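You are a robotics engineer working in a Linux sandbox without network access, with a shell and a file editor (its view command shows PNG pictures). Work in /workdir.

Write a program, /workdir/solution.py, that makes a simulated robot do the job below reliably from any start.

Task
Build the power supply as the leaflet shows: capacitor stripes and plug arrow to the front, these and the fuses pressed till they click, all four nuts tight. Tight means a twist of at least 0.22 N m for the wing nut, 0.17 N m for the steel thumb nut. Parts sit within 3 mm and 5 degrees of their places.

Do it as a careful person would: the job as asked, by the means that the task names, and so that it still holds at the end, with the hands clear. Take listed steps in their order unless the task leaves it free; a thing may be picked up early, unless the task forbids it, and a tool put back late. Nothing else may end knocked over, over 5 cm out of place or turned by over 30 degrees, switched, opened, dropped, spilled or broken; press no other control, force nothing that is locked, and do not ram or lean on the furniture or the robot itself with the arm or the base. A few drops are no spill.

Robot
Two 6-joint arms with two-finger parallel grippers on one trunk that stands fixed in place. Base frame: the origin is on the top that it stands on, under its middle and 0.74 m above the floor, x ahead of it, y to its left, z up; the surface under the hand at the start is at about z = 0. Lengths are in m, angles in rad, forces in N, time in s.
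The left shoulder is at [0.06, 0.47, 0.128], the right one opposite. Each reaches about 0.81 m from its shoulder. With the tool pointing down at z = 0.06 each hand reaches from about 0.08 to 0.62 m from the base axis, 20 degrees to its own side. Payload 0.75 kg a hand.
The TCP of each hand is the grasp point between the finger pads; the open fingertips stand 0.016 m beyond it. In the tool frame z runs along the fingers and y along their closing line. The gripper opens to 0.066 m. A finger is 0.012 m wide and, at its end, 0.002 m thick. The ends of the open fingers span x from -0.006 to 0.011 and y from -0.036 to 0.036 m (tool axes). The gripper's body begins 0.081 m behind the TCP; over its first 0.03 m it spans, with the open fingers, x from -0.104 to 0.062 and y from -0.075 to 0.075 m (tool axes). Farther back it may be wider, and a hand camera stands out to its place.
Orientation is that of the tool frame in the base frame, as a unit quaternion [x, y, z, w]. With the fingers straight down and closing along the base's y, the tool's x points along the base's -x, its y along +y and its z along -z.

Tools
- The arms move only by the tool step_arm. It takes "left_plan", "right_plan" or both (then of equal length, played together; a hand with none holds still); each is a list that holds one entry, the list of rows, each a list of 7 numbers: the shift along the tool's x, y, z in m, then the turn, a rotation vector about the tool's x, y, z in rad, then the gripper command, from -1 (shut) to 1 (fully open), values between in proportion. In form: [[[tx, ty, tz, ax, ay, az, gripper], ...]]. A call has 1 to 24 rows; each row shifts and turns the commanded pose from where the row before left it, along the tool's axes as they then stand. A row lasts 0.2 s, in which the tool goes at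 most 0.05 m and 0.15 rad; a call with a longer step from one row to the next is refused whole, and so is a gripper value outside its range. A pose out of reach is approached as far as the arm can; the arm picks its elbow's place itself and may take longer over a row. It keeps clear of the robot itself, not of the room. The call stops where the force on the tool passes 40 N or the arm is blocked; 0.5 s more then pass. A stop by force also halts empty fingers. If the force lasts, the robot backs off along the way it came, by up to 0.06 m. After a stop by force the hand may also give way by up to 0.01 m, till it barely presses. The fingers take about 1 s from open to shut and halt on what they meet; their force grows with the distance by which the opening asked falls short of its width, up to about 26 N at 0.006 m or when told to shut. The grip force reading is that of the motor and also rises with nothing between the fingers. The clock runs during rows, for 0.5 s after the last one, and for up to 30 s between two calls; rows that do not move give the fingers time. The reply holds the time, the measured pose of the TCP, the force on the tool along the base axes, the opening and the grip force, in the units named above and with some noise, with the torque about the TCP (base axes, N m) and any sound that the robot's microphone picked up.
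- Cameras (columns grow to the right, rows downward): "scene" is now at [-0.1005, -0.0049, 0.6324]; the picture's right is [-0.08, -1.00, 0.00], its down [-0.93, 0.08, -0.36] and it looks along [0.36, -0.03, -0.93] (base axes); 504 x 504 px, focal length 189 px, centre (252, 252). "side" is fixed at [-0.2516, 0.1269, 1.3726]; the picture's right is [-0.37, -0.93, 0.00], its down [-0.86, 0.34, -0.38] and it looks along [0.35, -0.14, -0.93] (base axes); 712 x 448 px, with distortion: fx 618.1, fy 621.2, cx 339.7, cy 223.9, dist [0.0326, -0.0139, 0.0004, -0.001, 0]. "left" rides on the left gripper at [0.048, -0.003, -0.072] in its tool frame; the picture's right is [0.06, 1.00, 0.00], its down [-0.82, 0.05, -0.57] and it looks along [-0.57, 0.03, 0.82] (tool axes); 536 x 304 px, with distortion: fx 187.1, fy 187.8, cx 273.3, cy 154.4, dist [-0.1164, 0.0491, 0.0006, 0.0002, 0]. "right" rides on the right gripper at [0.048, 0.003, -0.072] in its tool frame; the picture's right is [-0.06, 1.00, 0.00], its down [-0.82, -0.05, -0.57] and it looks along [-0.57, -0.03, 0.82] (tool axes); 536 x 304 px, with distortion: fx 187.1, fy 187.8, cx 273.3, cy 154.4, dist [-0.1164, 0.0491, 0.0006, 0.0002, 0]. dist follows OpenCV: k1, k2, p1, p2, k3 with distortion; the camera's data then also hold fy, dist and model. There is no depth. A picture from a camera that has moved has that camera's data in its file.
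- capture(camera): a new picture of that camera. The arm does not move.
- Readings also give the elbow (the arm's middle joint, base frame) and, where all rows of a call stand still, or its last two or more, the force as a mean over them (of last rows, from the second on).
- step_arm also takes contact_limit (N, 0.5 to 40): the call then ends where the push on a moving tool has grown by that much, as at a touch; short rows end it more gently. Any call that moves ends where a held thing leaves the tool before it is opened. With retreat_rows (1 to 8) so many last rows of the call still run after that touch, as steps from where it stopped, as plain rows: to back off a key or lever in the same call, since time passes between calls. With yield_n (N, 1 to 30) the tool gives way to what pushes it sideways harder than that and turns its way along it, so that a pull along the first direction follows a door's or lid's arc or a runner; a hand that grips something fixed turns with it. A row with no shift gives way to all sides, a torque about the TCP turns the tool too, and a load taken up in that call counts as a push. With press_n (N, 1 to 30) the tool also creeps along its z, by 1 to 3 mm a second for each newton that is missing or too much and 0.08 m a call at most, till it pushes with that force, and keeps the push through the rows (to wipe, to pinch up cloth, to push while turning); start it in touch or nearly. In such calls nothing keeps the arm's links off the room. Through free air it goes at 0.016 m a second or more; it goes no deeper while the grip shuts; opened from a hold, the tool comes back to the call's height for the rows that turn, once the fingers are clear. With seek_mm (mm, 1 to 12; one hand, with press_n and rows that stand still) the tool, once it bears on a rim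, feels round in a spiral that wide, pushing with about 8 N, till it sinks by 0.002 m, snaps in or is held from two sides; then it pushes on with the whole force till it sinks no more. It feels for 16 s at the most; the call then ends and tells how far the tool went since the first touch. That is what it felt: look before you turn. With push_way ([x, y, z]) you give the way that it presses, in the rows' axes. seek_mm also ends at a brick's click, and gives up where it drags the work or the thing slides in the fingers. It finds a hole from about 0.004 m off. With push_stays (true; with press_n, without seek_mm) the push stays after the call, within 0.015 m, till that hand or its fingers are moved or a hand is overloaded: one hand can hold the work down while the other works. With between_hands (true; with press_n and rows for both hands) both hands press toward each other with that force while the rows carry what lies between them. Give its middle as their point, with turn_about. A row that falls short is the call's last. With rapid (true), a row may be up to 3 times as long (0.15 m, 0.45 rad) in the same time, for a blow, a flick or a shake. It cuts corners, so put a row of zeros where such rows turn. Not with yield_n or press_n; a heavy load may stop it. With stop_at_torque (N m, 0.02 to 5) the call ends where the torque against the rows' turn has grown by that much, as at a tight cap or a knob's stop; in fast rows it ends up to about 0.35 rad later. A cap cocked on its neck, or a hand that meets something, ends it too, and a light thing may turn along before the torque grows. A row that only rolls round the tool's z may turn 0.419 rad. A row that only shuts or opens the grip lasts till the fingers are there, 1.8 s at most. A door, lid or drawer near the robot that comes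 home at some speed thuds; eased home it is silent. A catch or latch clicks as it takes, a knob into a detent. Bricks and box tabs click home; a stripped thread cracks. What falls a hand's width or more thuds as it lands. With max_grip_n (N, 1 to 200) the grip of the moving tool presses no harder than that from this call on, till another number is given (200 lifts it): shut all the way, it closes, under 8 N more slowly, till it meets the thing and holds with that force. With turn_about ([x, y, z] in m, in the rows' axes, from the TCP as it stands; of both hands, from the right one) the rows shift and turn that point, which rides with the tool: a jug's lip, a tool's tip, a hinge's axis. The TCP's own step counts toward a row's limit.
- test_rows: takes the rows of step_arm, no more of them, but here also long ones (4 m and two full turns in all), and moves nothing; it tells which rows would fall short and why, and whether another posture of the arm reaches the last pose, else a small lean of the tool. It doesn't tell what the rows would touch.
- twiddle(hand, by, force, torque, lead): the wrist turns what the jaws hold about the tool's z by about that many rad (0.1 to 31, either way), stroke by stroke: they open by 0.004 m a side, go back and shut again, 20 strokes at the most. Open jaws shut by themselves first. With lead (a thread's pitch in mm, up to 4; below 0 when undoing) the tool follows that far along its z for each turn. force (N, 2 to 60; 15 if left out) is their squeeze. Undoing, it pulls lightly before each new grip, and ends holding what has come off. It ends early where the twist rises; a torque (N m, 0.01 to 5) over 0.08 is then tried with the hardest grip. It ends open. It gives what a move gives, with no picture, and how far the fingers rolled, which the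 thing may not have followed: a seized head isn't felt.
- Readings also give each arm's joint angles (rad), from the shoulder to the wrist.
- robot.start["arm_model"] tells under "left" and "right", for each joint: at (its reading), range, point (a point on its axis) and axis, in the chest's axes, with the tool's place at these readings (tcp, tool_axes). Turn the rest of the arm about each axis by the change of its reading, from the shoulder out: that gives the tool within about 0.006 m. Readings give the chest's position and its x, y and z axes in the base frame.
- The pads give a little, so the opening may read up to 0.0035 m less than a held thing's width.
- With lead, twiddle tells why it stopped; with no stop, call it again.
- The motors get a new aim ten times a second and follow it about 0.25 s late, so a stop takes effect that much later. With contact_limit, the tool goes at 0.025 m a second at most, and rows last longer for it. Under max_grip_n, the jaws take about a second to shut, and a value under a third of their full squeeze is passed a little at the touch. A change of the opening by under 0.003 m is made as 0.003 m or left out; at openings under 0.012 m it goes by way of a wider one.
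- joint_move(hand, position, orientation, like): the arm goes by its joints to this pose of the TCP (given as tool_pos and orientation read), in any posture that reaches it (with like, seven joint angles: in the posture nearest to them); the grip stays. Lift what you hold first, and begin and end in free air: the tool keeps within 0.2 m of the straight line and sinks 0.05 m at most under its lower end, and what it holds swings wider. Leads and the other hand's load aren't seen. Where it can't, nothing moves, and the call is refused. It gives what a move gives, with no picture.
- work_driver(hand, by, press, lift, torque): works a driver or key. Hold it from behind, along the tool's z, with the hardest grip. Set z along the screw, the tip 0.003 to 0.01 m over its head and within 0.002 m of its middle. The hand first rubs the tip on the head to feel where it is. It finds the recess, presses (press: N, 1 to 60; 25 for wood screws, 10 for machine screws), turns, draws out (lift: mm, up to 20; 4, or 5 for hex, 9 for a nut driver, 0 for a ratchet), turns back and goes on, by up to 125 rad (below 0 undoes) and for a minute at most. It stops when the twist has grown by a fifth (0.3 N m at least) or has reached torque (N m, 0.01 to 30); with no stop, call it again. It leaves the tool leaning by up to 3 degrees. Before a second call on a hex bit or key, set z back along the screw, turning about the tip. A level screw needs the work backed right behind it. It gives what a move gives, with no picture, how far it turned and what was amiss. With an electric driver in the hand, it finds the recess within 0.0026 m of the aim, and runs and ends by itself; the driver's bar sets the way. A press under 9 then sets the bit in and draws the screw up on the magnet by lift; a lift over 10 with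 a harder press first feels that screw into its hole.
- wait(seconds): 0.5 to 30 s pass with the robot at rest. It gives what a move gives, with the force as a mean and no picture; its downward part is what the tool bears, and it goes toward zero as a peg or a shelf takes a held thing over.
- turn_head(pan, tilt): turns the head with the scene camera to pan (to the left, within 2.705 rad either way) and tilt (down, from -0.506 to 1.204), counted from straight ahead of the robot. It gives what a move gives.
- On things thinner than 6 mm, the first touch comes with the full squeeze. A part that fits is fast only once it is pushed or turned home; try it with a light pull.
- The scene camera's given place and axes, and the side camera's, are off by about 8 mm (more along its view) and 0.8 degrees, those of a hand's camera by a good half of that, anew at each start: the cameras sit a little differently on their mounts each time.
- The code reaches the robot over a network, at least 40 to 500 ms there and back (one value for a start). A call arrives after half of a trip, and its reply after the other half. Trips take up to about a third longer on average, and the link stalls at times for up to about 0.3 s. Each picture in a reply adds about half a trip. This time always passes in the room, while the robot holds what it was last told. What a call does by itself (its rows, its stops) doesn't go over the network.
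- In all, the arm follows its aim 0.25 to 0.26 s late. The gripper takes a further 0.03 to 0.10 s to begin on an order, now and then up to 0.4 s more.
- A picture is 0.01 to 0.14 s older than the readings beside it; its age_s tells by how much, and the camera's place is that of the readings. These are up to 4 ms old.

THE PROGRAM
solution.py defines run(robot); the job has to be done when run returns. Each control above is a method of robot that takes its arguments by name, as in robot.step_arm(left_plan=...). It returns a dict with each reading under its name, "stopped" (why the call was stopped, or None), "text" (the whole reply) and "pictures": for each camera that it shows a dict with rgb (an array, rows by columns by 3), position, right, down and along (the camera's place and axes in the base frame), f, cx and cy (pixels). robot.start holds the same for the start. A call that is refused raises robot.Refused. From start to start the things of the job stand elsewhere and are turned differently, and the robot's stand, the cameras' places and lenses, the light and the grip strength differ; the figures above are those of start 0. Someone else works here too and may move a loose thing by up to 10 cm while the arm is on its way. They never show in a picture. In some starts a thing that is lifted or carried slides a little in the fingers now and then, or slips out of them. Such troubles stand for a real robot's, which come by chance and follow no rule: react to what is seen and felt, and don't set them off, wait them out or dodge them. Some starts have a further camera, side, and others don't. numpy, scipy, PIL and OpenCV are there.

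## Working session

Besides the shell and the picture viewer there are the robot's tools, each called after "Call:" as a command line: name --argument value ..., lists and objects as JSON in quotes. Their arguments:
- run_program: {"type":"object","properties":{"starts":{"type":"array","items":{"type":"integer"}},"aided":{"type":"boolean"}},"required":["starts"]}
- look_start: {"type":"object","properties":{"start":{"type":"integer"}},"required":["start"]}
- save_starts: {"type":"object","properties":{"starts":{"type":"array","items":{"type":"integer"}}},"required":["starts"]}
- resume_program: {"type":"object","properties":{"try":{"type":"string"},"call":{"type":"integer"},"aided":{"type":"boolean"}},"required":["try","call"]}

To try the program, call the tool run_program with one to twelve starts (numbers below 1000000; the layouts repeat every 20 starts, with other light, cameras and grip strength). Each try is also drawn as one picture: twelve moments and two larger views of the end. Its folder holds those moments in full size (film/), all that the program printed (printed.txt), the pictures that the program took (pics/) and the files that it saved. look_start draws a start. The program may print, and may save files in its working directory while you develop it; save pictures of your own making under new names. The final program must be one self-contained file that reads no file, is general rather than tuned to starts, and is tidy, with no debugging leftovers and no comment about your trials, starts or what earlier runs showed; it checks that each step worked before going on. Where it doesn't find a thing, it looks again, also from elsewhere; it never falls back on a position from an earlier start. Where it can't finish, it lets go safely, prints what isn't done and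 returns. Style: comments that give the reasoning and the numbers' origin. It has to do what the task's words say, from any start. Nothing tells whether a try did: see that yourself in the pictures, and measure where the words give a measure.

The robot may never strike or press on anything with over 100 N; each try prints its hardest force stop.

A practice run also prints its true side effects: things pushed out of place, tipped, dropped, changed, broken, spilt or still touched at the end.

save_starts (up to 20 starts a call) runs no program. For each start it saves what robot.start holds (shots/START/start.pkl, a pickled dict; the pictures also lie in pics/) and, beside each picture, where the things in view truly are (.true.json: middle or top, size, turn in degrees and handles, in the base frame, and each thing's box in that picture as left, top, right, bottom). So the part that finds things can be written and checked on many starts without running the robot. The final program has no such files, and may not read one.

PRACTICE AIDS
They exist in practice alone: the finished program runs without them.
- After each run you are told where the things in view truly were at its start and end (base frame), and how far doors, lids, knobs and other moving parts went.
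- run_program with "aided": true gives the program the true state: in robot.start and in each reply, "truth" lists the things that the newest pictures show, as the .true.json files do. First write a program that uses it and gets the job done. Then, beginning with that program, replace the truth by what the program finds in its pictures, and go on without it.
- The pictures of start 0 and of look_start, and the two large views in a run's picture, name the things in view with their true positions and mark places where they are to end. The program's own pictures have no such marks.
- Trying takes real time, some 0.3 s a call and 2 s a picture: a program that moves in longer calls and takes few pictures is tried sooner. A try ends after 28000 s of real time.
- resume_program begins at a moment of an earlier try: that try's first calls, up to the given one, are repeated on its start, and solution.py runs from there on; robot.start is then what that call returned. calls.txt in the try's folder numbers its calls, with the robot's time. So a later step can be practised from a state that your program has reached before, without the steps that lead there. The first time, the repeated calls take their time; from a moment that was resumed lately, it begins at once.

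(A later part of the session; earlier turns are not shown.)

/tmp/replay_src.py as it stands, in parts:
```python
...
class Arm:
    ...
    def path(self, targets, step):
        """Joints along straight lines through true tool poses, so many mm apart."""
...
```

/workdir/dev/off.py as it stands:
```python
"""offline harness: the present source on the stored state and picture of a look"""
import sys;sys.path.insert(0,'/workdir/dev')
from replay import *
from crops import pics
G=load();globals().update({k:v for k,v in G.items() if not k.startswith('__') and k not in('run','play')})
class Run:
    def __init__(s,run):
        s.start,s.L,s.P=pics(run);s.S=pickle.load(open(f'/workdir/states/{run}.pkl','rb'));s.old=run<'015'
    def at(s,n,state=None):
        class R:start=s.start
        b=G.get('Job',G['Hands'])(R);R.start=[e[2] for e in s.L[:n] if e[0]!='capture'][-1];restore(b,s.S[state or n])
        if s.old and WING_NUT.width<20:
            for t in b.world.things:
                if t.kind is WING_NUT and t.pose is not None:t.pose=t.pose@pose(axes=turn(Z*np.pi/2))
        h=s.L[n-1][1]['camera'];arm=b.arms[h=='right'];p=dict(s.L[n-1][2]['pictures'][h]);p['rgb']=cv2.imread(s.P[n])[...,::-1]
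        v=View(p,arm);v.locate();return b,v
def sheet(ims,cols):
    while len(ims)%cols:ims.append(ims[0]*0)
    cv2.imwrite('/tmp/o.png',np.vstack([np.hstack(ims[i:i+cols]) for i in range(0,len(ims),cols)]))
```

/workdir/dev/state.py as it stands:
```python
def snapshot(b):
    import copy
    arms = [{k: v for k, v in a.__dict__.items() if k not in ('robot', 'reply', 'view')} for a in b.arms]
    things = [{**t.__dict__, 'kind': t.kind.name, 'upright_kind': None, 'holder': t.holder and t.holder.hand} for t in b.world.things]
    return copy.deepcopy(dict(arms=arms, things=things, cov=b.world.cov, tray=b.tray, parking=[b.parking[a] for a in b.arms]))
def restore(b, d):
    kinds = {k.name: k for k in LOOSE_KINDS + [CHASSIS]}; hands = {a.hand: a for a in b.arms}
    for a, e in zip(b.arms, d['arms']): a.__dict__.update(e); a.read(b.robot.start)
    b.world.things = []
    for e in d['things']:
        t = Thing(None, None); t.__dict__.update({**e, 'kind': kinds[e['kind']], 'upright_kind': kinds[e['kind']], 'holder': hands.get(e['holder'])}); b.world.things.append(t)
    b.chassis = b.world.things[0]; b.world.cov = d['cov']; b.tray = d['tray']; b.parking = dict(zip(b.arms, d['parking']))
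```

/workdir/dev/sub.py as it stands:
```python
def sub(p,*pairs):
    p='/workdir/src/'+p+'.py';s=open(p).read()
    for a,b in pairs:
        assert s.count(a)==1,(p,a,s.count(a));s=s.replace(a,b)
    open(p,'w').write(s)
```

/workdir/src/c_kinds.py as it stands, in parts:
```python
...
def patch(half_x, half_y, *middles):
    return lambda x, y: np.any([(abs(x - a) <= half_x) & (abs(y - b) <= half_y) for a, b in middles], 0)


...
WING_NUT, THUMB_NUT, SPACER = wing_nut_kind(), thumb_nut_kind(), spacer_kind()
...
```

```bash
cd /workdir && cat src/f_world.py
```

```text
# ---------------------------------------------------------------------------------------------
# What is known of the bench: one Kalman filter over both arms' errors and all things' poses.
# ---------------------------------------------------------------------------------------------
class Thing:
    def __init__(self, kind, slot):
        self.upright_kind, self.slot = kind, slot
        self.kind = kind  # another one while it lies tipped over
        self.pose = None  # in the base frame, or in the tool's frame while an arm holds it; None if lost
        self.holder = None
        self.mounted = False
        self.last_place = None  # of a lost thing

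    def where(self, joints=None):
        return self.holder.tool(joints) @ self.pose if self.holder else self.pose

    def lose(self):
        self.last_place = self.where()[:3, 3]
        self.kind, self.pose, self.holder, self.mounted = self.upright_kind, None, None, False


def spread(level, height, lean, swing):
    """Standard deviations of a thing's pose: along x and y, along z, about x and y, about z."""
    return np.array([level, level, height, lean, lean, swing]) + 1e-6


class Sight:
    """How a thing's edges fit a picture."""

    def __init__(self, step, information, agreeing, expected):
        self.step, self.information = step, information  # the pose's correction, and how well it is known
        self.agreeing, self.expected = agreeing, expected  # numbers of edge points
        self.share = agreeing / max(expected, 1)


class World:
    JITTER = slice(0, 6)  # what the joints differ by from their readings in one picture
    JITTER_SPREAD = np.array([0.4, 0.4, 0.4, 0.8, 0.8, 1.0]) / 1000
    NOISE = 0.35  # px, of one edge point
    BIAS = 0.25  # px, common to a whole curve: blur and glare make light things look larger
    LEAST = spread(0.08, 0.08, 0.002, 0.001)  # no picture is trusted farther than this

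    def __init__(self, arms):
        self.arms, self.things = arms, []
        self.cov = np.zeros((6, 6))
        for arm in arms:
            arm.slot = self._grow(18)
            self.reset(arm.slot, ERROR_SPREAD)

    def _grow(self, size):
        self.cov = np.pad(self.cov, (0, size))
        return slice(len(self.cov) - size, len(self.cov))

    def reset(self, slot, deviations):
        self.cov[slot], self.cov[:, slot] = 0, 0
        self.cov[slot, slot] = np.diag(np.square(deviations))

    def doubt(self, owner, deviations):
        self.cov[owner.slot, owner.slot] += np.diag(np.square(deviations))

    def jolt(self, deviations):
        """Allows for a slide of the chassis with all that is mounted, and for a little play between these."""
        slope, chassis = np.zeros((len(self.cov), 6)), self.things[0]
        for thing in [chassis, *(thing for thing in self.things if thing.mounted)]:
            together = np.eye(6)
            together[:3, 3:] = np.cross(np.eye(3), thing.pose[:3, 3] - chassis.pose[:3, 3]).T
            slope[thing.slot] = np.kron(np.eye(2), thing.pose[:3, :3].T) @ together * deviations
            self.doubt(thing, deviations / 4)
        self.cov += slope @ slope.T

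    def add(self, kind):
        self.things.append(Thing(kind, self._grow(6)))
        return self.things[-1]

    def put(self, thing, frame, deviations, holder=None):
        thing.pose, thing.holder = frame, holder
        self.reset(thing.slot, deviations)

    def camera(self, view):
        return view.arm.tool(view.joints) @ view.arm.mount() if view.arm else view.told

    @staticmethod
    def solids_of(kind, frame):
        """Per solid: the matrix from the base frame into its own, its half sizes, whether it is round."""
        into = np.tile(inverse(frame), (len(kind.solids), 1, 1))
        into[:, :3, 3] -= kind.solids[:, :3]
        return into, kind.solids[:, 3:6], kind.solids[:, 6] > 0

    def solids(self, without=()):
        things = [thing for thing in self.things if thing.pose is not None and thing not in without]
        return [np.concatenate(column) for column in zip(*(self.solids_of(t.kind, t.where()) for t in things))]

    @staticmethod
    def hidden(points, eye, solids):
        """Which points have a solid between them and the eye. Solids shrink so as not to hide their own edges."""
        into, half, is_round = solids
        half = np.maximum(half - 0.3, 0.05)[:, None]
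        start = points @ into[:, :3, :3].transpose(0, 2, 1) + into[:, None, :3, 3]
        ray = (into[:, :3, :3] @ eye + into[:, :3, 3])[:, None] - start + 1e-9
        ends = np.stack([(-half - start) / ray, (half - start) / ray])
        enter, leave = ends.min(0).max(-1), ends.max(0).min(-1)
        flat_start, flat_ray = start[..., :2], ray[..., :2]
        nearest = np.clip(-dot(flat_start, flat_ray) / dot(flat_ray, flat_ray), np.maximum(enter, 0), leave)
        within = length(flat_start + nearest[..., None] * flat_ray) < half[..., 0]
        return ((enter < leave) & (leave > 0) & (enter < 1) & (within | ~is_round[:, None])).any(0)

    def clearance(self, points, without=()):
        """The least distance from any of the points to any thing."""
        into, half, is_round = self.solids(without=without)
        local = abs(points @ into[:, :3, :3].transpose(0, 2, 1) + into[:, None, :3, 3])
        beyond = local - half[:, None]
        beyond[is_round, :, 0] = length(local[is_round, :, :2]) - half[is_round, :1]
        beyond[is_round, :, 1] = -99
        return (length(np.maximum(beyond, 0)) + np.minimum(beyond.max(-1), 0)).min()

    def _slope(self, view, thing):
        """How a thing seems to shift and turn along its own axes, per change of each unknown."""
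        frame = thing.where(view.joints)
        seeming = -np.kron(np.eye(2), frame[:3, :3].T) @ view.arm.error_jacobian(view.joints, frame[:3, 3])
        if thing.holder:  # it rides with the tool, so only the camera's mount counts
            seeming[:, :6], seeming[:, 12:] = 0, 0
        slope = np.zeros((6, len(self.cov)))
        slope[:, self.JITTER], slope[:, view.arm.slot], slope[:, thing.slot] = seeming[:, :6], seeming, np.eye(6)
        return slope

    def _edges(self, view, kind, relative, keep):
        """The pixels of the edge points in view, their normals, and how a change of pose moves them along these."""
        point, outward, counts = kind.seen_from(inverse(relative)[:3, 3])
        seen = carry(relative, point)
        pixels = view.pixels(seen)
        keep = keep & counts & view.shows(seen, pixels)
        point, seen, pixels = point[keep], seen[keep], pixels[keep]
        flow = (view.pixels(seen[:, None] + 0.01 * relative[:3, :3].T) - pixels[:, None]) * 100
        normals = unit(np.einsum("na,nak->nk", kind.edges[keep, 3:6], flow))[:, ::-1] * (1, -1)
        normals *= np.sign(np.einsum("na,nak,nk->n", outward[keep], flow, normals))[:, None]
        gain = np.einsum("nak,nk->na", flow, normals)
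        return keep, pixels, normals, np.c_[gain, np.cross(point, gain)]

    def _snap(self, view, kind, relative, open_to_view, stiffness, step, reach):
        """Pulls a shape's edges onto the picture's, from coarse to fine."""
        while True:
            keep, pixels, normals, slope = self._edges(view, kind, nudged(relative, step), open_to_view)
            if len(pixels) < 8:
                return None
            offsets, found = view.edge_offsets(pixels, normals, kind.edges[keep, 9:12], reach)
            goal = offsets + slope @ step
            member = kind.edges[keep, 14] == np.arange(kind.curves)[:, None]
            for scale in (reach / 1.5, reach / 2.5, reach / 3):  # strays count less and less
                noise = max(self.NOISE, reach / 6)
                weight = found / (1 + ((goal - slope @ step) / scale) ** 2) ** 2 / noise ** 2
                weighted = slope.T * weight
                weighted -= (weighted @ member.T / (member @ weight + self.BIAS ** -2)) @ (member * weight)
                step = np.linalg.solve(weighted @ slope + stiffness, weighted @ goal)
            if reach <= 2:
                return Sight(step, weighted @ slope, (found & (abs(goal - slope @ step) < 0.8)).sum(), len(goal))
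            reach = max(2, round(reach * 0.6))

    def sight(self, view, kind, frame, prior, solids):
        """The best fit of a shape near a pose with that covariance; None if too little of it is in view."""
        camera = self.camera(view)
        relative = inverse(camera) @ frame
        points = carry(frame, kind.seen_from(inverse(relative)[:3, 3])[0])
        rays = camera[:3, 3] - points
        # Farther off or flatter, neighbouring edges blur into each other.
        near = (length(rays) < 200 + 2.5 * kind.radius) & (rays[:, 2] > 0.4 * length(rays))
        keep = self._edges(view, kind, relative, near)[0]
        if keep.sum() < 8:
            return None
        open_to_view = near & ~self.hidden(points, camera[:3, 3], solids)
        slope = self._edges(view, kind, relative, open_to_view)[3]
        if len(slope) < 8:
            return None
        blur = np.sqrt(dot(slope @ prior, slope).max())  # px
        reach = int(np.clip(1.5 + 2.5 * blur, 3, 3 + kind.radius / 12))
        # Where the doubt is wider than edges can be told apart, many first guesses compete.
        count = int(min(6 * (blur / reach) ** 2, 50))
        guesses = np.random.default_rng(0).multivariate_normal(np.zeros(6), prior, count)
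        stiffness = np.linalg.inv(prior)
        sights = [self._snap(view, kind, relative, open_to_view, stiffness, guess, reach)
                  for guess in [np.zeros(6), *guesses]]
        return max(filter(None, sights), key=lambda s: s.agreeing - s.step @ stiffness @ s.step / 4, default=None)

    def measure(self, view, thing, solids=None):
        """Learns from one thing in a picture. True if it is where expected, False if not, None if out of view."""
        slope = self._slope(view, thing)
        prior = slope @ self.cov @ slope.T + np.diag(self.LEAST ** 2)
        sight = self.sight(view, thing.kind, thing.where(view.joints), prior, solids or self.solids())
        TRACE('sight', self, view, thing, sight, prior)
        if sight is None:
            return None
        stiffness = np.linalg.inv(prior)
        if sight.share < 0.5 or sight.agreeing < 8 or sight.step @ stiffness @ sight.step > 30:
            return False
        gain = self.cov @ slope.T @ stiffness
        self.cov -= gain @ (prior - np.linalg.inv(sight.information + stiffness)) @ gain.T
        self._correct(gain @ sight.step, view)
        return True

    def _correct(self, change, view):
        view.joints = view.joints + change[self.JITTER]
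        for arm in self.arms:
            arm.errors += change[arm.slot]
        for thing in self.things:
            if thing.pose is not None:
                thing.pose = nudged(thing.pose, change[thing.slot])

    def observe(self, view):
        """Learns from all things in a hand's picture, the best known first; tells the outcome for each."""
        view.locate()
        self.reset(self.JITTER, self.JITTER_SPREAD)
        solids = self.solids()
        self.doubt(view.arm, ERROR_SPREAD / 500)  # the errors change a little with the posture
        # The cues of the other kinds hold against the blue tray only, not against the chassis.
        plain = (BOARD, TRANSFORMER, CAPACITOR, PLUG, FUSE)
        return {thing: self.measure(view, thing, solids) for thing in self.things
                if thing.pose is not None and not thing.holder and (thing.kind in plain or not thing.mounted)}

    def matches(self, view, thing, frames):
        """How strongly a thing's edges show at each of these poses: near 0 by chance, 0.2 to 0.7 if it is there."""
        kind, camera, others, scores = thing.kind, self.camera(view), self.solids([thing]), []
        near = length((others[0] @ frames[0][:, 3])[:, :3]) < 50 + length(others[1])
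        for frame in frames:
            relative = inverse(camera) @ frame
            solids = [np.concatenate([a[near], b]) for a, b in zip(others, self.solids_of(kind, frame))]
            points = carry(frame, kind.seen_from(inverse(relative)[:3, 3])[0])
            _, pixels, normals, _ = self._edges(view, kind, relative, ~self.hidden(points, camera[:3, 3], solids))
            scores.append(view.edge_strengths(pixels, normals).sum() / (len(pixels) + 4) if len(pixels) else 0)
        return np.array(scores)

    def plan_view(self, views, xs, ys, height):
        """The log colours of a level grid, blended from the pictures that see it best, and where any does."""
        grid = np.stack([*np.meshgrid(xs, ys, indexing="ij"), np.full((len(xs), len(ys)), height)], -1)
        total, weights = 0, 0
        for view in views:
            camera = self.camera(view)
            seen = carry(inverse(camera), grid).astype(np.float32)
            pixels = view.pixels(seen)
            distance = length(seen)
            weight = view.shows(seen, pixels) * ((camera[2, 3] - height) / distance) ** 6 * (200 / distance) ** 4
            weight *= 1 - 0.98 * view.blackness(pixels)
            total, weights = total + np.log(view.colours(pixels) + 12) * weight[..., None], weights + weight
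        return (total / (weights[..., None] + 1e-12)).astype(np.float32), weights > 1e-5

    def candidates(self, views, kind, area, height, count, least=0.35):
        """(score, pose) of the best matches of a kind's marks in a convex area, with its origin at that height."""
        cell = 1.0 if kind.radius < 20 else 2.0
        span = np.arange(-int((kind.radius + 14) / cell), int((kind.radius + 14) / cell) + 1) * cell
        xs, ys = (np.arange(low + span[0], high + span[-1], cell) for low, high in zip(area.min(0), area.max(0)))
        colours, covered = self.plan_view(views, xs, ys, height + kind.face)
        layers = [colours @ mark[0].astype(np.float32) for mark in kind.marks]
        x, y = np.meshgrid(span, span, indexing="ij")
        best, best_angle = np.full(covered.shape, -9.0), np.zeros(covered.shape)
        turns = int(kind.period / min(0.2, 8 / kind.radius)) + 1
        for angle in (np.arange(turns) - turns // 2) * kind.period / turns:
            u, v = x * np.cos(angle) + y * np.sin(angle), y * np.cos(angle) - x * np.sin(angle)
            shares = []
            for layer, (_, high, low, contrast) in zip(layers, kind.marks):
                kernel = high(u, v) / high(u, v).sum() - low(u, v) / low(u, v).sum()
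                shares.append(cv2.filter2D(layer, -1, (kernel / contrast).astype(np.float32)))
            score = 0.8 * np.min(shares, 0) + 0.2 * np.mean(shares, 0)  # every mark has to be there
            best_angle[score > best] = angle
            best = np.maximum(best, score)
        allowed = np.zeros(covered.shape, np.uint8)
        cv2.fillConvexPoly(allowed, np.round((area - (xs[0], ys[0])) / cell)[:, ::-1].astype(np.int32), 1)
        allowed &= cv2.erode(covered.astype(np.uint8), np.ones((len(span) // 2,) * 2))
        best[allowed == 0] = -9
        found = []
        while len(found) < count and best.max() > least:
            i, j = np.unravel_index(best.argmax(), best.shape)
            found.append((best[i, j], pose((xs[i], ys[j], height), turn(Z * best_angle[i, j]))))
            best[np.hypot(xs[:, None] - xs[i], ys - ys[j]) < kind.radius + 3] = -9
        return found

    def contrasts(self, view, kind, frames, widths):
        """Per pose, about how many edge points show their cue between so far inside and so far outside."""
        relative = inverse(self.camera(view)) @ frames
        points, outward, counts = kind.seen_from(np.linalg.inv(relative)[:, None, :3, 3])
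        fall = 0
        for sign in (1, -1):
            beside = points - sign * widths * outward
            seen = beside @ relative[:, :3, :3].transpose(0, 2, 1) + relative[:, None, :3, 3]
            pixels = view.pixels(seen)
            counts = counts & view.shows(seen, pixels)
            fall = fall + sign * dot(np.log(view.colours(pixels) + 12), kind.edges[:, 9:12])
        return dot(counts, np.tanh(2 * fall))

    def tumbled(self, views, kind, frame):
        """The pose near a rough one, at any height and tilt, that suits all the pictures together.

        Of many random steps the best few survive, and the steps shrink round by round. Some are
        quarter turns, since an outline may look the same after these.
        """
        random, frames = np.random.default_rng(0), [frame]
        for size in np.geomspace(kind.radius / 5, 0.25, 20):
            steps = random.normal(size=(120, 6)) * np.repeat([size, 1.5 * size / kind.radius], 3)
            steps *= random.uniform(0.2, 1, (120, 1))
            steps[:12, 5] += np.arange(12) * np.pi / 2
            frames = np.array([*frames, *(nudged(frames[random.integers(len(frames))], step) for step in steps)])
            widths = 0.6 + random.uniform(0, 2 * size, (len(kind.edges), 1))
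            frames = frames[np.argsort(-sum(self.contrasts(view, kind, frames, widths) for view in views))[:6]]
        return frames[0]
```

```bash
cd /workdir && cat src/e_arm.py; cat dev/sub.py dev/build.py; ls states
```

```text
# ---------------------------------------------------------------------------------------------
# The arms.
# ---------------------------------------------------------------------------------------------
MOVING = [0, 1, 3, 4, 5, 6]  # the third of the seven readings is not a joint
# What makes the true hand differ from the read one, with its likely size: the zeros of the six
# joints, the shift and turn of the camera on its mount, and the shift and tilt of the arm's foot.
ERROR_SPREAD = np.array([0.015, 0.008, 0.006, 0.04, 0.04, 0.04, 4, 4, 6, 0.006, 0.006, 0.006,
                         8, 4, 3, 0.006, 0.006, 0.0001])
STIFFNESS = np.array([290, 290, 240, 100, 100, 30.0])  # N m / rad, from force readings against lag
SCATTER = np.array([1.3, 1.9, 2.6, 1.9, 3.4, 2.0]) / 1000  # rad, of where each joint stops after like moves


class Arm:
    """Moves the true tool, given what is known of the errors, in spite of the joints' friction."""

    def __init__(self, robot, hand):
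        self.robot, self.hand = robot, hand
        start, model = robot.start, robot.start["arm_model"][hand]
        chest = pose(1000 * np.array(start["chest position"]), turn(turn_of(np.transpose(start["chest axes"]))))
        self.zero, self.limits = np.array(model["at"])[MOVING], np.array(model["range"])[MOVING]
        self.points = carry(chest, 1000 * np.array(model["point"])[MOVING])
        self.axes = unit(np.array(model["axis"])[MOVING]) @ chest[:3, :3].T
        self.end = chest @ pose(1000 * np.array(model["tcp"]), turn(turn_of(np.transpose(model["tool_axes"]))))
        self.clockwise = np.sign(self.axes[5] @ self.end[:3, 2])  # the way of the last joint that tightens a nut
        self.errors = np.zeros(18)
        self.slot = None  # where its errors lie in the world's covariance
        self.joints = self.zero.copy()
        self.aim = None  # the commanded joints; the robot doesn't tell them
        self.friction = np.ones(6)  # relative to the typical one
        self.sense = np.zeros(6)  # the way each joint was last driven
        self.lag_doubt = np.diag(np.repeat([0, 0.25 ** 2], 6))  # covariance of commanded pose and friction
        self.push = 0.0  # N, with which the tool is to bear down; below 0 for a load
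        self.grip = 1.0
        self.first_rows = []  # to be played ahead of the next move
        self.clicked = False  # set by a click that is heard
        self.mounts = []
        self.read(start)
        self.lose_aim()

    # Kinematics

    def chain(self, joints):
        """The tool's pose, the joints' axes and points on them, without errors."""
        axes, points, frame = np.zeros((6, 3)), np.zeros((6, 3)), np.eye(4)
        for i, (axis, point) in enumerate(zip(self.axes, self.points)):
            axes[i], points[i] = frame[:3, :3] @ axis, carry(frame, point)
            spin = turn(axis * (joints[i] - self.zero[i]))
            frame = frame @ pose(point - spin @ point, spin)
        return frame @ self.end, axes, points

    def foot(self):
        tilt, shoulder = turn(self.errors[15:]), self.points[1]
        return pose(shoulder - tilt @ shoulder + self.errors[12:15], tilt)

    def tool(self, joints=None):
        """The true pose of the tool at these readings of the joints, or at the present ones."""
        return self.foot() @ self.chain((self.joints if joints is None else joints) + self.errors[:6])[0]

    def mount(self):
        """The true pose of the camera in the tool's frame."""
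        told = self.told_mount
        return pose(told[:3, 3] + self.errors[6:9], turn(self.errors[9:12]) @ told[:3, :3])

    def jacobian(self, joints, point):
        """The shift of a point that rides on the tool, and the tool's turn, per turn of each joint."""
        _, axes, points = self.chain(joints + self.errors[:6])
        axes = axes @ self.foot()[:3, :3].T
        return np.vstack([np.cross(axes, point - carry(self.foot(), points)).T, axes.T])

    def error_jacobian(self, joints, point):
        """The same for a point that rides on the camera, per change of each of the 18 errors."""
        tool, none = self.tool(joints), np.zeros((3, 3))
        axes, eye = tool[:3, :3], carry(tool, self.mount()[:3, 3])
        return np.hstack([self.jacobian(joints, point), np.block([
            [axes, np.cross(axes.T, point - eye).T, np.eye(3), np.cross(np.eye(3), point - self.points[1]).T],
            [none, axes, none, np.eye(3)]])])

    def solve(self, target, joints, true=True):
        """The joint readings, near the given ones, that bring the true (or the read) tool to a pose."""
        offsets = self.errors[:6] if true else 0
        target = inverse(self.foot()) @ target if true else target
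        joints = joints + offsets
        for _ in range(40):
            frame, axes, points = self.chain(joints)
            miss = np.r_[target[:3, 3] - frame[:3, 3], turn_of(target[:3, :3] @ frame[:3, :3].T)]
            step = np.linalg.solve(np.vstack([np.cross(axes, frame[:3, 3] - points).T, axes.T]), miss)
            joints = joints + step / max(1, abs(step).max() / 0.4)
            if abs(step).max() < 1e-4:
                return joints - offsets
        raise Failed(f"out of the {self.hand} arm's reach")

    def posture(self, target):
        """The joints for a pose, with the wrist's roll wound into its range."""
        joints = self.solve(target, self.joints)
        joints[5] = wrapped(joints[5])
        if (joints < self.limits[:, 0] + 0.06).any() or (joints > self.limits[:, 1] - 0.06).any():
            raise Failed(f"out of the {self.hand} arm's reach")
        return joints

    # Readings

    def read(self, reply):
        def get(name):
            return np.array(reply[f"{self.hand}_{name}"], float)

        self.reply = self.listen(reply)
        self.told = pose(1000 * get("tool_pos"), Rotation.from_quat(get("orientation")).as_matrix())
        # The angles are rounded to 1 mrad, half a mm at the tool; the tool's pose refines them.
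        coarse = get("joint angles")[MOVING]
        frame, axes, points = self.chain(coarse)
        weight = np.repeat([1 / 0.05, 1 / 0.0008], 3)
        slope = np.vstack([np.cross(axes, frame[:3, 3] - points).T, axes.T]) * weight[:, None]
        miss = np.r_[self.told[:3, 3] - frame[:3, 3], turn_of(self.told[:3, :3] @ frame[:3, :3].T)] * weight
        self.joints = coarse + np.linalg.solve(slope.T @ slope + np.eye(6) / 0.0004 ** 2, slope.T @ miss)
        self.force = get("mean force" if f"{self.hand}_mean force" in reply else "contact_force")
        self.torque = get("torque")
        self.opening = 1000 * float(get("grip_width"))

    def listen(self, reply):
        self.clicked |= any(sound in str(reply.get("heard")) for sound in ("snap", "click"))
        return reply

    def touches(self):
        """Whether the tool bears on something. On the way down through free air, friction reads as 1 to 3 N."""
        return self.force[2] - min(self.push, 0) > 3.5

    def tugs(self):
        """Whether the tool pulls at something. On the way up through free air, friction reads as 1 to 5 N."""
        return self.force[2] - min(self.push, 0) < -6.0

    def wound(self):
        """How far the wrist is rolled from the middle of its range, the way that tightens a nut."""
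        return self.clockwise * self.joints[5]

    def look(self):
        view = View(self.listen(self.robot.capture(camera=self.hand))["pictures"][self.hand], self)
        # The camera's told place on the hand: readings are rounded, so all pictures so far are averaged.
        self.mounts.append(inverse(self.told) @ view.told)
        if len(self.mounts) <= SURVEY_VIEWS:
            mean = np.mean(self.mounts, 0)
            self.told_mount = pose(mean[:3, 3], turn(turn_of(mean[:3, :3])))
        return view

    # Motion

    def lag(self, joints):
        """How far each joint's command leads it (rad): for the sag, and for the friction against either way.

        Both were fitted to readings in free air. The shoulder's grow with the weight's lever, for
        which the reaches of elbow and wrist stand.
        """
        frame, axes, points = self.chain(joints)
        lever = (points[2] + points[4] - 2 * points[1]) @ np.cross(axes[1], Z) / 1000
        sag = np.array([0, 3.3 - 28.6 * lever, -4, 0, 0, 0])
        sag -= self.push * np.cross(axes, frame[:3, 3] - points)[:, 2] / STIFFNESS
        return sag / 1000, np.array([2.5, 5.2 + 13.7 * lever, 6.3, 1.8, 3.9, 2.6]) / 1000

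    def command(self, joints, sense):
        sag, friction = self.lag(joints)
        return joints + sag + friction * self.friction * sense

    def send(self, aims, rest=0):
        """Plays commanded joints, one per row, then so many still rows. Tells whether all were played."""
        rows, last = [], self.chain(self.aim)[0]
        for aim in aims:
            frame = self.chain(aim)[0]
            step = inverse(last) @ frame
            shift, spin = step[:3, 3], turn_of(step[:3, :3])
            parts = int(max(length(shift) / 49, length(spin) / 0.149)) + 1  # a row's limits
            for part in range(parts):
                rows.append([*(shift / parts / 1000) @ turn(spin * part / parts), *spin / parts, self.grip])
            last, self.aim = frame, aim.copy()
        return self.play(rows + [[0, 0, 0, 0, 0, 0, self.grip]] * rest)

    def play(self, rows, **options):
        rows, self.first_rows = self.first_rows + rows, []
        for first in range(0, len(rows), 24):
            plan = [[float(number) for number in row] for row in rows[first:first + 24]]
            self.read(self.robot.step_arm(**{f"{self.hand}_plan": [plan]}, **options))
            if self.reply["stopped"] or "out of reach" in self.reply["text"]:
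                self.lose_aim()
                return False
        return True

    def lose_aim(self):
        """After a stop the robot commands about the pose that it is in."""
        self.sense = np.zeros(6)
        self.aim = self.command(self.joints, self.sense)
        slope = self.jacobian(self.joints, np.zeros(3)) * (0.002, 0.01, 0.006, 0.003, 0.005, 0.005)
        self.lag_doubt[:6, :6] += slope @ slope.T

    def follow(self, path, rest=0):
        """Drives the joints along a path. Each command leads by the friction against the way ahead."""
        path = np.array([self.joints, *path])
        senses, sense = [], self.sense
        for i in range(1, len(path)):
            ahead = path[min(i + 1, len(path) - 1)] - path[max(i - 2, 0)]
            sense = np.where(abs(ahead) > 0.0012, np.sign(ahead), 0.5 * sense)
            senses.append(sense)
        aims = [self.command(joints, sense) for joints, sense in zip(path[1:], senses)]
        if abs(senses[0] - self.sense)[1:3].max() > 0.6:
            # The big joints' slack is taken up first, or the wrist would swing out before they start.
            aims.insert(0, self.command(path[0], 0.8 * senses[0]))
        self.sense = sense
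        done = self.send(aims, rest)
        if done and self.push <= 0 and not self.touches():
            self.learn(path)
        return done

    def learn(self, path):
        """Corrects aim and friction by where the joints came to rest (a Kalman filter).

        Rows are steps from the last commanded pose, so an error in that pose stays one rigid shift and turn.
        """
        twist = self.jacobian(self.joints, np.zeros(3))
        drift = twist * (0.0006 + 0.002 * min(abs(path[-1] - path[0])[:5].max(), 1))
        self.lag_doubt[:6, :6] += drift @ drift.T
        friction = self.lag(self.joints)[1]
        driven = (([self.joints, path[-1]] - path[0]) * self.sense > 0.004).any(0) & (abs(self.sense) == 1)
        miss = self.aim - self.command(self.joints, self.sense)
        slope = np.hstack([np.linalg.inv(twist), np.diag(friction * self.sense)])
        expected = slope @ self.lag_doubt @ slope.T + np.diag((SCATTER + ~driven * friction) ** 2)
        gain = self.lag_doubt @ slope.T @ np.linalg.inv(expected)
        self.lag_doubt -= gain @ expected @ gain.T
        self.aim -= slope[:, :6] @ gain[:6] @ miss
        self.friction = np.clip(self.friction + gain[6:] @ miss, 0.4, 2)

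    def path(self, targets, step):
        """Joints along straight lines through true tool poses, so many mm apart."""
        path = [self.joints]
        for target in targets:
            first, last = path[-1], self.posture(target)
            start = self.tool(first)[:3, 3]
            count = int(max(length(target[:3, 3] - start) / step, length(last - first) / 0.135)) + 1
            for share in np.arange(1, count) / count:
                guess = first + share * (last - first)
                between = pose(start + share * (target[:3, 3] - start), self.tool(guess)[:3, :3])
                path.append(self.solve(between, guess))
            path.append(last)
        return path[1:]

    def move(self, *targets, step=35, rest=0):
        return self.follow(self.path(targets, step), rest)

    def roll(self, angle, pace=0.4, rest=0, **options):
        """Turns the last joint alone, above 0 clockwise from above. Tells whether it went all the way."""
        count = int(abs(angle) / pace) + 1
        self.aim[5] += self.clockwise * angle
        return self.play([[0, 0, 0, 0, 0, step, self.grip] for step in [angle / count] * count + [0] * rest], **options)

    def relax(self, rest=0):
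        """Takes the lead out of the command, so that the tool bears on nothing and gives way to all sides."""
        self.push, self.sense = 0.0, np.zeros(6)
        return self.send([self.command(self.joints, self.sense)], rest)

    def set_opening(self, opening, wait=True):
        """Takes effect with the next move, which may wait for the fingers."""
        self.grip = float(np.clip(opening / 33 - 1, -1, 1))
        self.first_rows = [[0, 0, 0, 0, 0, 0, self.grip]] * wait

def sub(p,*pairs):
    p='/workdir/src/'+p+'.py';s=open(p).read()
    for a,b in pairs:
        assert s.count(a)==1,(p,a,s.count(a));s=s.replace(a,b)
    open(p,'w').write(s)
"""build.py [dev tail file] : joins src/*.py into solution.py (dev build with log, or final without)"""
import sys,glob,re
def source():
    return ''.join(open(f).read() for f in sorted(glob.glob('/workdir/src/*.py')))
if __name__=='__main__':
    s=source()
    if len(sys.argv)>1: s+=open('/workdir/dev/tail.py').read()+open('/workdir/dev/state.py').read()+(open(sys.argv[1]).read() if sys.argv[1]!='-' else '')
    else: s=re.sub(r'^ *TRACE\(.*\n','',s,flags=re.M).rstrip()+'\n'
    open('/workdir/solution.py','w').write(s);compile(s,'solution.py','exec');print(len(s.split('\n')),'lines')
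012_start2.pkl
012_start3.pkl
013_start2.pkl
015_start10.lead
015_start11.lead
015_start12.lead
015_start13.lead
015_start14.lead
015_start15.lead
015_start16.lead
015_start17.lead
015_start17.pkl
015_start6.lead
015_start7.lead
015_start8.lead
015_start8.pkl
015_start9.lead
027_start1.finds
027_start2.finds
027_start3.finds
027_start4.finds
028_start10.finds
028_start5.finds
028_start6.finds
028_start7.finds
028_start8.finds
028_start9.finds
a.pkl
drops.pkl
pics026
```

```bash
cd /workdir && export OMP_NUM_THREADS=1 OPENBLAS_NUM_THREADS=1 && python3 - <<'E'
import sys;sys.path.insert(0,'dev')
from sub import sub
sub('c_kinds',("""    sides, ends = patch(half, 1, (0, radius + 2), (0, -radius - 2)), patch(1, radius, (half + 3, 0), (-half - 3, 0))
""","""    around = [region for sign in (1, -1) for region in
              (patch(half, 1.5, (0, sign * (radius + 3))), patch(1.5, radius, (sign * (half + 3), 0)))]
"""),("for region in (sides, ends)])","for region in around])"))
E
time (python3 dev/refind.py 028_start{5..9} > /tmp/a.txt 2>&1 & python3 dev/refind.py 028_start10 027_start{1..4} > /tmp/b.txt 2>&1; wait); cat /tmp/a.txt /tmp/b.txt
```

```text
028_start7 263 spacer none {(235, -190, 11): 90}
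028_start7 283 spacer none {(235, -190, 11): 90}
028_start7 321 spacer none {(235, -190, 11): 90}
028_start7 341 spacer none {(235, -190, 11): 90}
028_start7 361 spacer none {(235, -190, 11): 90}
028_start7 377 spacer WRONG [225. 216.  11.] 90 [(0.37, (0.65))] {(235, -190, 11): 90}
028_start7 389 spacer none {(235, -190, 11): 90}
028_start7 405 spacer WRONG [224. 214.  11.] 90 [(0.37, (0.47))] {(235, -190, 11): 90}
028_start8 379 capacitor none {}
028_start9 92 thumb nut none {(224, -182, 16): 90}
028_start10 130 thumb nut none {}
028_start10 162 thumb nut none {(229, -209, 15): 41, (212, -137, 15): 47}
028_start10 307 spacer none {(243, -134, 11): 90, (253, -76, 20): 90}
028_start10 352 spacer none {(243, -134, 11): 90, (253, -76, 20): 90}
027_start1 410 capacitor WRONG [ 292. -234.   17.] 90 [(0.37, (0.72))] {}
027_start1 425 capacitor WRONG [ 291. -233.   17.] 90 [(0.37, (0.71))] {}
027_start1 453 capacitor WRONG [ 323. -226.   17.] 90 [((0.35), (0.72))] {}
027_start1 484 capacitor WRONG [ 323. -234.   25.] 0 [((0.4), (0.75))] {}
027_start2 300 spacer none {(223, -182, 11): 90}
027_start2 388 capacitor WRONG [ 340. -224.   25.] 0 [((0.38), (0.85))] {}
027_start3 536 capacitor WRONG [ 335. -232.   25.] 0 [((0.39), (0.79))] {}
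027_start3 567 capacitor none {}
027_start3 575 capacitor WRONG [ 329. -197.   25.] 0 [((0.4), (0.79))] {}
027_start4 551 capacitor ok {(303, -155, 18): 90}
real	3m32.249s
user	6m22.926s
sys	0m2.180s
```

```bash
cd /workdir && export OMP_NUM_THREADS=1 OPENBLAS_NUM_THREADS=1 && python3 - <<'E'
import sys;sys.path.insert(0,'dev')
from sub import sub
sub('c_kinds',("""    around = [region for sign in (1, -1) for region in
              (patch(half, 1.5, (0, sign * (radius + 3))), patch(1.5, radius, (sign * (half + 3), 0)))]
""","""    # Spacers stand in a group and may fall against each other, so their opposite sides count together.
    around = [patch(*size, *np.outer(signs, place)) for signs in ([(1, -1)] if upright is SPACER else [1, -1])
              for size, place in (((half, 1.5), (0, radius + 3)), ((1.5, radius), (half + 3, 0)))]
"""))
E
time (python3 dev/refind.py 028_start7 > /tmp/a.txt 2>&1 & python3 dev/refind.py 028_start10 027_start2 > /tmp/b.txt 2>&1; wait); cat /tmp/a.txt /tmp/b.txt
```

```text
028_start7 263 spacer none {(235, -190, 11): 90}
028_start7 283 spacer WRONG [ 146. -222.   12.] 90 [((0.27), (0.46))] {(235, -190, 11): 90}
028_start7 321 spacer none {(235, -190, 11): 90}
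028_start7 341 spacer none {(235, -190, 11): 90}
028_start7 361 spacer none {(235, -190, 11): 90}
028_start7 377 spacer WRONG [226. 217.  11.] 90 [(0.37, (0.5))] {(235, -190, 11): 90}
028_start7 389 spacer none {(235, -190, 11): 90}
028_start7 405 spacer WRONG [225. 216.  11.] 90 [(0.37, (0.5))] {(235, -190, 11): 90}
028_start10 130 thumb nut none {}
028_start10 162 thumb nut none {(229, -209, 15): 41, (212, -137, 15): 47}
028_start10 307 spacer none {(243, -134, 11): 90, (253, -76, 20): 90}
028_start10 352 spacer none {(243, -134, 11): 90, (253, -76, 20): 90}
027_start2 300 spacer none {(223, -182, 11): 90}
027_start2 388 capacitor WRONG [ 340. -224.   25.] 0 [((0.38), (0.85))] {}
real	1m34.845s
user	2m40.125s
sys	0m1.302s
```

```bash
cd /workdir && export OMP_NUM_THREADS=1 OPENBLAS_NUM_THREADS=1 && python3 - <<'E'
import sys;sys.path.insert(0,'dev')
from sub import sub
sub('c_kinds',("(((half, 1.5), (0, radius + 3)), ((1.5, radius), (half + 3, 0)))","(((half, 1), (0, 1.25 * radius + 0.5)), ((1, radius), (half + 3, 0)))"))
E
time (python3 dev/refind.py 028_start{5..9} > /tmp/a.txt 2>&1 & python3 dev/refind.py 028_start10 027_start{1..4} > /tmp/b.txt 2>&1; wait); cat /tmp/a.txt /tmp/b.txt
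```

```text
028_start7 263 spacer ok {(235, -190, 11): 90}
028_start7 283 spacer WRONG [ 146. -222.   12.] 90 [((0.28), (0.46))] {(235, -190, 11): 90}
028_start7 291 spacer ok {(235, -190, 11): 90}
028_start7 321 spacer none {(235, -190, 11): 90}
028_start7 341 spacer none {(235, -190, 11): 90}
028_start7 361 spacer none {(235, -190, 11): 90}
028_start7 377 spacer WRONG [226. 217.  11.] 90 [(0.37, (0.59))] {(235, -190, 11): 90}
028_start7 389 spacer none {(235, -190, 11): 90}
028_start7 405 spacer WRONG [226. 216.  11.] 90 [(0.37, (0.53))] {(235, -190, 11): 90}
028_start7 414 spacer ok {(235, -190, 11): 90}
028_start8 379 capacitor none {}
028_start9 92 thumb nut none {(224, -182, 16): 90}
028_start10 130 thumb nut none {}
028_start10 162 thumb nut none {(229, -209, 15): 41, (212, -137, 15): 47}
028_start10 307 spacer ok {(243, -134, 11): 90, (253, -76, 20): 90}
028_start10 315 spacer ok {(243, -134, 11): 90, (253, -76, 20): 90}
028_start10 323 spacer WRONG [ 146. -227.   12.] 90 [((0.26), (0.5))] {(243, -134, 11): 90, (253, -76, 20): 90}
028_start10 352 spacer WRONG [208. 121.  11.] 90 [(0.37, (0.53))] {(243, -134, 11): 90, (253, -76, 20): 90}
028_start10 377 spacer ok {(243, -134, 11): 90, (253, -76, 20): 90}
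028_start10 385 spacer WRONG [ 146. -227.   12.] 90 [((0.29), (0.64))] {(243, -134, 11): 90, (253, -76, 20): 90}
027_start1 410 capacitor WRONG [ 292. -234.   17.] 90 [(0.37, (0.72))] {}
027_start1 425 capacitor WRONG [ 291. -233.   17.] 90 [(0.37, (0.71))] {}
027_start1 453 capacitor WRONG [ 323. -226.   17.] 90 [((0.36), (0.72))] {}
027_start1 484 capacitor WRONG [ 323. -234.   25.] 0 [((0.4), (0.75))] {}
027_start2 300 spacer ok {(223, -182, 11): 90}
027_start2 388 capacitor WRONG [ 340. -224.   25.] 0 [((0.38), (0.85))] {}
027_start3 536 capacitor WRONG [ 335. -232.   25.] 0 [((0.39), (0.79))] {}
027_start3 567 capacitor none {}
027_start3 575 capacitor WRONG [ 329. -197.   25.] 0 [((0.4), (0.79))] {}
027_start4 551 capacitor ok {(303, -155, 18): 90}
real	3m36.367s
user	6m27.340s
sys	0m3.727s
```

```bash
cd /workdir && export OMP_NUM_THREADS=1 OPENBLAS_NUM_THREADS=1 && cat dev/mock.py | head -80; python3 dev/build.py - ; (time timeout 500 python3 dev/mock.py 1 0.0) 2>&1 | tail -8
```

```text
"""mock.py SEED [trouble rate]: the job's logic on a crude stand-in for the robot (catches Python errors only)"""
import sys;sys.path.insert(0,'/workdir/dev')
from surv import *
rng=np.random.default_rng(int(sys.argv[1]));RATE=float(sys.argv[2])
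START=pickle.load(open('/workdir/runs/013_start3/log.pkl','rb'))[0]
ERROR_SPREAD*=1e-3
class T:
    def __init__(s,k,q):s.kind=k;s.pose=pose(q[:3],turn(Z*np.radians(q[3] if len(q)>3 else 0)));s.turned=0;s.clicked=False
TH=[T(CHASSIS,(266,-15,14))]+[T(k,q) for k in LOOSE_KINDS for q in TRUE[k.name]]
def rest(t,p):
    for s in leaflet():
        f=(TH[0] if s.base is CHASSIS else TH[1]).pose@s.place
        if s.kind is t.kind and length(f[:2,3]-p[:2])<8:
            if length(f[:2,3]-p[:2])>2 and t.pose[2,3]>f[2,3]+s.entry-.5:return f[2,3]+s.entry
            return f[2,3]+(5.5*max(1-t.turned/38,0) if t.kind in TIGHT else PUSH_FITS[t.kind][0]*(not t.clicked) if t.kind in PUSH_FITS else 0)
    return FLOOR+t.kind.rests[0 if any(length(p[:2]-q[:2])<4 for q in TRUE[t.kind.name]) else -1]
class Fake:
    start=START
    class Refused(Exception):pass
    def __init__(s):
        s.A={h:Arm(s,h) for h in('left','right')};s.o=dict(START);s.o['pictures']={};s.t=0
        for h,a in s.A.items():a.cmd=a.chain(a.aim)[0];a.cam=inverse(a.told)@View(START['pictures'][h]).told;a.held=None
    def step_arm(s,stop_at_torque=None,**k):
        (h,(rows,)),=k.items();h=h[:-5];a=s.A[h];o=dict(s.o);o['stopped']=None;tq=0.04;assert 0<len(rows)<=24
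        for r in rows:
            r=np.array(r);roll=not r[:5].any();assert length(r[:3])<=.05 and length(r[3:6])<=(.419 if roll else .15) and abs(r[6])<=1
            s.t+=.2;a.cmd=nudged(a.cmd,np.r_[r[:3]*1000,r[3:6]]);q=a.solve(a.cmd,a.joints);sag,fr=a.lag(q);a.joints=np.clip(a.joints,q-sag-fr,q-sag+fr);assert abs(a.joints[5])<3.05
            F=a.tool();want=(r[6]+1)*33;near=[t for t in TH[1:] if length(t.pose[:2,3]-F[:2,3])<6 and F[2,3]-TIP<t.pose[2,3]+t.kind.top];near.sort(key=lambda t:-t.pose[2,3]);t=a.held;over=0
            if t and want>a.opening:t.pose[2,3]=rest(t,t.pose[:3,3]);a.held=None
            elif t:
                P=F@a.rel;over=rest(t,P[:3,3])-P[2,3];on=t.kind in TIGHT and abs(P[1,3])<130 and (over>-.1 or t.turned)
                if on and roll:
                    t.turned=max(t.turned+r[5],0);tq+=max(t.turned-38,0)*.6
                    if stop_at_torque and tq>.16:o['stopped']='torque';a.cmd=F;break
                if t.turned:t.pose[2,3]=rest(t,t.pose[:3,3])
                else:t.pose=raised(P,max(over,0))
                if over<-8 and abs(P[1,3]+15)>150 and rng.random()<RATE/10:
                    if rng.random()<.5:a.opening-=2.5
                    else:t.pose[2,3]=rest(t,P[:3,3]);a.held=None;a.opening=0;o['stopped']='left';a.cmd=F;break
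            elif near and want<near[0].kind.width<a.opening:a.held=near[0];a.rel=inverse(F)@near[0].pose;a.rel[1,3]=0;a.opening=near[0].kind.width-1.2
            elif near and a.opening<1:t=near[0];over=t.pose[2,3]+t.kind.top+TIP-F[2,3]
            if not a.held:a.opening=want
            if over>0:
                J=a.jacobian(a.joints,F[:3,3])[2];a.joints=a.joints+J/STIFFNESS*over/(J@(J/STIFFNESS))
                if a.held and not t.turned:t.pose=a.tool()@a.rel
                if t.kind in PUSH_FITS and over>6 and not t.clicked and rng.random()<.25-RATE*.6:t.clicked=True;o['heard']='snap'
        F=a.tool();s.t+=.9
        u={'time_s':s.t,h+'_tool_pos':F[:3,3]/1000,h+'_orientation':Rotation.from_matrix(F[:3,:3]).as_quat(),h+'_joint angles':np.insert(a.joints,2,0),h+'_grip_width':a.opening/1000,h+'_contact_force':[0,0,8 if over>0 else 0],h+'_torque':[0,0,tq+rng.normal()*.02]};s.o.update(u);o.update(u);o['text']='time_s';return o
    def capture(s,camera):
        a=s.A[camera];F=a.tool()@a.cam;s.t+=.6
        return dict(text='',pictures={camera:{**START['pictures'][camera],'position':F[:3,3]/1000,'right':F[:3,0],'down':F[:3,1],'along':F[:3,2]}})
def nearest(kind,f):return min((t for t in TH if t.kind is kind),key=lambda t:length(t.pose[:3,3]-f[:3,3]))
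def sight(w,view,kind,f,prior,solids):
    if length(w.camera(view)[:3,3]-f[:3,3])>200+2.5*kind.radius:return None
    t=nearest(kind,f)
    if kind.radius<30 and 25<length(view.arm.tool()[:3,3]-t.pose[:3,3])<75 and abs(f[1,3]+15)>150 and t.pose[2,3]<17 and rng.random()<RATE/5:t.pose[:2,3]+=(14,14);t.pose[2,3]=rest(t,t.pose[:3,3])
    d=carry(inverse(f),t.pose[:3,3]);I=np.diag([4,4,4,1,1,1e4*(kind is CHASSIS)])
    return Sight(np.linalg.solve(I+np.linalg.inv(prior),I@np.r_[d,0,0,wrapped(heading(t.pose)-heading(f))]),I,40*(length(d)<8+kind.radius/5),40)
World.sight=sight
World.matches=lambda w,v,t,F:np.array([.5*np.exp(-length(nearest(t.kind,f).pose[:3,3]-f[:3,3])**2/4) for f in F])
World.tumbled=lambda w,v,k,f:f
World.candidates=lambda w,views,kind,area,h,n,l=0:[(1,t.pose.copy()) for t in TH if t.kind is kind and abs(t.pose[2,3]-h)<2 and (t.pose[:2,3]>area.min(0)-2).all() and (t.pose[:2,3]<area.max(0)+2).all()]
G['run'](Fake());open('/tmp/said.txt','w').write('\n'.join(SAID))
if 'Traceback' in ''.join(SAID):print([s for s in SAID if 'Traceback' in s][0][-1200:])
1997 lines
The power supply is built.
end 640 1083.0000000000523 16

real	0m16.031s
user	0m15.936s
sys	0m0.050s
```

```bash
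cd /workdir && export OMP_NUM_THREADS=1 OPENBLAS_NUM_THREADS=1 && for s in 2 3 4; do timeout 500 python3 dev/mock.py $s 0.15 2>&1 | tail -12; done
```

```text
    job.build()
    ~~~~~~~~~^^
  File "/tmp/replay_src.py", line 1666, in build
    self.mount(next(t for t in self.world.things if t.kind is self.seats[0].kind and not t.mounted))
    ~~~~~~~~~~^^^^^^^^^^^^^^^^^^^^^^^^^^^^^^^^^^^^^^^^^^^^^^^^^^^^^^^^^^^^^^^^^^^^^^^^^^^^^^^^^^^^^^
  File "/tmp/replay_src.py", line 1676, in mount
    self.find(thing)
    ~~~~~~~~~^^^^^^^
  File "/tmp/replay_src.py", line 1340, in find
    raise Failed(f"the {thing.kind.name} was not found")
solution.Failed: the capacitor was not found

    job.build()
    ~~~~~~~~~^^
  File "/tmp/replay_src.py", line 1666, in build
    self.mount(next(t for t in self.world.things if t.kind is self.seats[0].kind and not t.mounted))
    ~~~~~~~~~~^^^^^^^^^^^^^^^^^^^^^^^^^^^^^^^^^^^^^^^^^^^^^^^^^^^^^^^^^^^^^^^^^^^^^^^^^^^^^^^^^^^^^^
  File "/tmp/replay_src.py", line 1676, in mount
    self.find(thing)
    ~~~~~~~~~^^^^^^^
  File "/tmp/replay_src.py", line 1340, in find
    raise Failed(f"the {thing.kind.name} was not found")
solution.Failed: the capacitor was not found

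    job.build()
    ~~~~~~~~~^^
  File "/tmp/replay_src.py", line 1666, in build
    self.mount(next(t for t in self.world.things if t.kind is self.seats[0].kind and not t.mounted))
    ~~~~~~~~~~^^^^^^^^^^^^^^^^^^^^^^^^^^^^^^^^^^^^^^^^^^^^^^^^^^^^^^^^^^^^^^^^^^^^^^^^^^^^^^^^^^^^^^
  File "/tmp/replay_src.py", line 1676, in mount
    self.find(thing)
    ~~~~~~~~~^^^^^^^
  File "/tmp/replay_src.py", line 1340, in find
    raise Failed(f"the {thing.kind.name} was not found")
solution.Failed: the capacitor was not found
```

```bash
cd /workdir && grep -n "===== capacitor" -A70 /tmp/said.txt | cut -c1-150 | head -110; grep -n "capacitor" dev/surv.py | cut -c1-400
```

```text
499:[788 1337s] ===== capacitor
500-[788 1337s]   grip 0.0 [0. 0. 0.] 15.39 1.79
501-[791 1342s]   confirm True 0.5
502-[791 1342s]   approach 0 [  0.    -0.04 -35.49]
503-[793 1345s]   approach 1 [-0.   -0.04  0.01]
504-[793 1345s]   confirm True 0.5
505-[795 1347s]   taken 23.8 [ 1.51  0.   39.99] [ 1.5   0.   39.99]
506-[797 1350s]   height capacitor 0.0 0.5 0.5
507-[797 1350s]   twist -180.01 [ 1.5   0.   39.97]
508-[797 1350s]   lifted 23.8 [ 1.5   0.01 39.96] [-0.  0.  0.]
509-[800 1355s]   height capacitor 0.0 0.5 0.5
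510-[800 1355s]   twist -180.01 [ 1.51  0.01 39.95]
511-[802 1358s]   height capacitor 0.0 0.5 0.5
512-[802 1358s]   twist -180.01 [ 1.51  0.   39.95]
513-[802 1358s]   over True [ 0.13 -0.08  8.49]
514-[803 1360s]   lower 0 [ 0.13 -0.08  4.49] [0. 0. 0.] 
515-[804 1362s]   lower 0 [0.32 0.26 1.32] [0. 0. 8.] 
516-[805 1362s]   height capacitor 0.0 0.5 0.5
517-[805 1362s]   twist -180.01 [ 1.51  0.   39.95]
518-[806 1364s]   bear 10 [0.34 0.35 1.37] [0. 0. 8.]
519-[807 1365s]   bear 15 [-0.25 -0.76  1.4 ] [0. 0. 8.]
520-[808 1367s]   bear 20 [ -3.24  -6.26 -21.16] [0. 0. 0.]
521-[810 1368s]   height capacitor 0.0 0.5 0.5
522-[810 1368s]   twist -180.01 [ 1.51  0.   39.96]
523-[812 1372s]   left False 0.0 0.0 [-0.  -0.   1.1]
524-[822 1388s] MISHAP the capacitor did not click
525-[823 1390s] free hand 0.0
526-[824 1392s]   grip 0.0 [0. 0. 0.] 16.0 1.28
527-[826 1393s]   confirm False 0.0
528-[826 1393s]   approach 0 [ -0.02  -0.02 -35.45]
529-[828 1396s]   approach 1 [-0.01 -0.01  0.05]
530-[828 1396s]   confirm False 0.0
531-[829 1398s] MISHAP the fingers missed the capacitor
532-[830 1400s] free hand 0.0
533-[839 1415s] FIND capacitor False [296.5  -31.11  30.89] False
534-[847 1428s] FIND capacitor False [ 254.   -208.98  116.  ] False
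535-[855 1442s] FIND capacitor False [ 246.  -338.3  184. ] False
536-[864 1458s] FIND capacitor False [254.  177.5 116. ] False
537-[872 1473s] FIND capacitor False [246.   305.84 184.  ] False
538-[872 1473s] STOPPED Traceback (most recent call last):
539-  File "/tmp/replay_src.py", line 1940, in run
540-    job.build()
541-    ~~~~~~~~~^^
542-  File "/tmp/replay_src.py", line 1666, in build
543-    self.mount(next(t for t in self.world.things if t.kind is self.seats[0].kind and not t.mounted))
544-    ~~~~~~~~~~^^^^^^^^^^^^^^^^^^^^^^^^^^^^^^^^^^^^^^^^^^^^^^^^^^^^^^^^^^^^^^^^^^^^^^^^^^^^^^^^^^^^^^
545-  File "/tmp/replay_src.py", line 1676, in mount
546-    self.find(thing)
547-    ~~~~~~~~~^^^^^^^
548-  File "/tmp/replay_src.py", line 1340, in find
549-    raise Failed(f"the {thing.kind.name} was not found")
550-solution.Failed: the capacitor was not found
551-
552-[873 1476s] free hand 66.0
4:TRUE={'board':[(307,-330,15,0)],'transformer':[(203,153,5),(203,240,5)],'pad':[(327,153,14),(327,235,14)],'clamp disc':[(210,323,14),(320,323,14)],'plug':[(215,-323,5,-15)],'thumb nut':[(185,-173,5),(185,-227,5)],'capacitor':[(337,-173,5,35),(337,-228,5,-25)],'wing nut':[(268,195,5,77),(268,277,5,-78)],'spacer':[(x,y,5) for x in(235,280) for y in(-175,-223)],'fuse':[(183,-287,16,90),(183,-360,16
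```

```bash
cd /workdir && python3 dev/build.py - && cp -r src keep/src_029 && df -h /workdir | tail -1 && du -sh runs
```

```text
1997 lines
/dev/vda        252G  4.6G   77G   6% /
1.9G	runs
```

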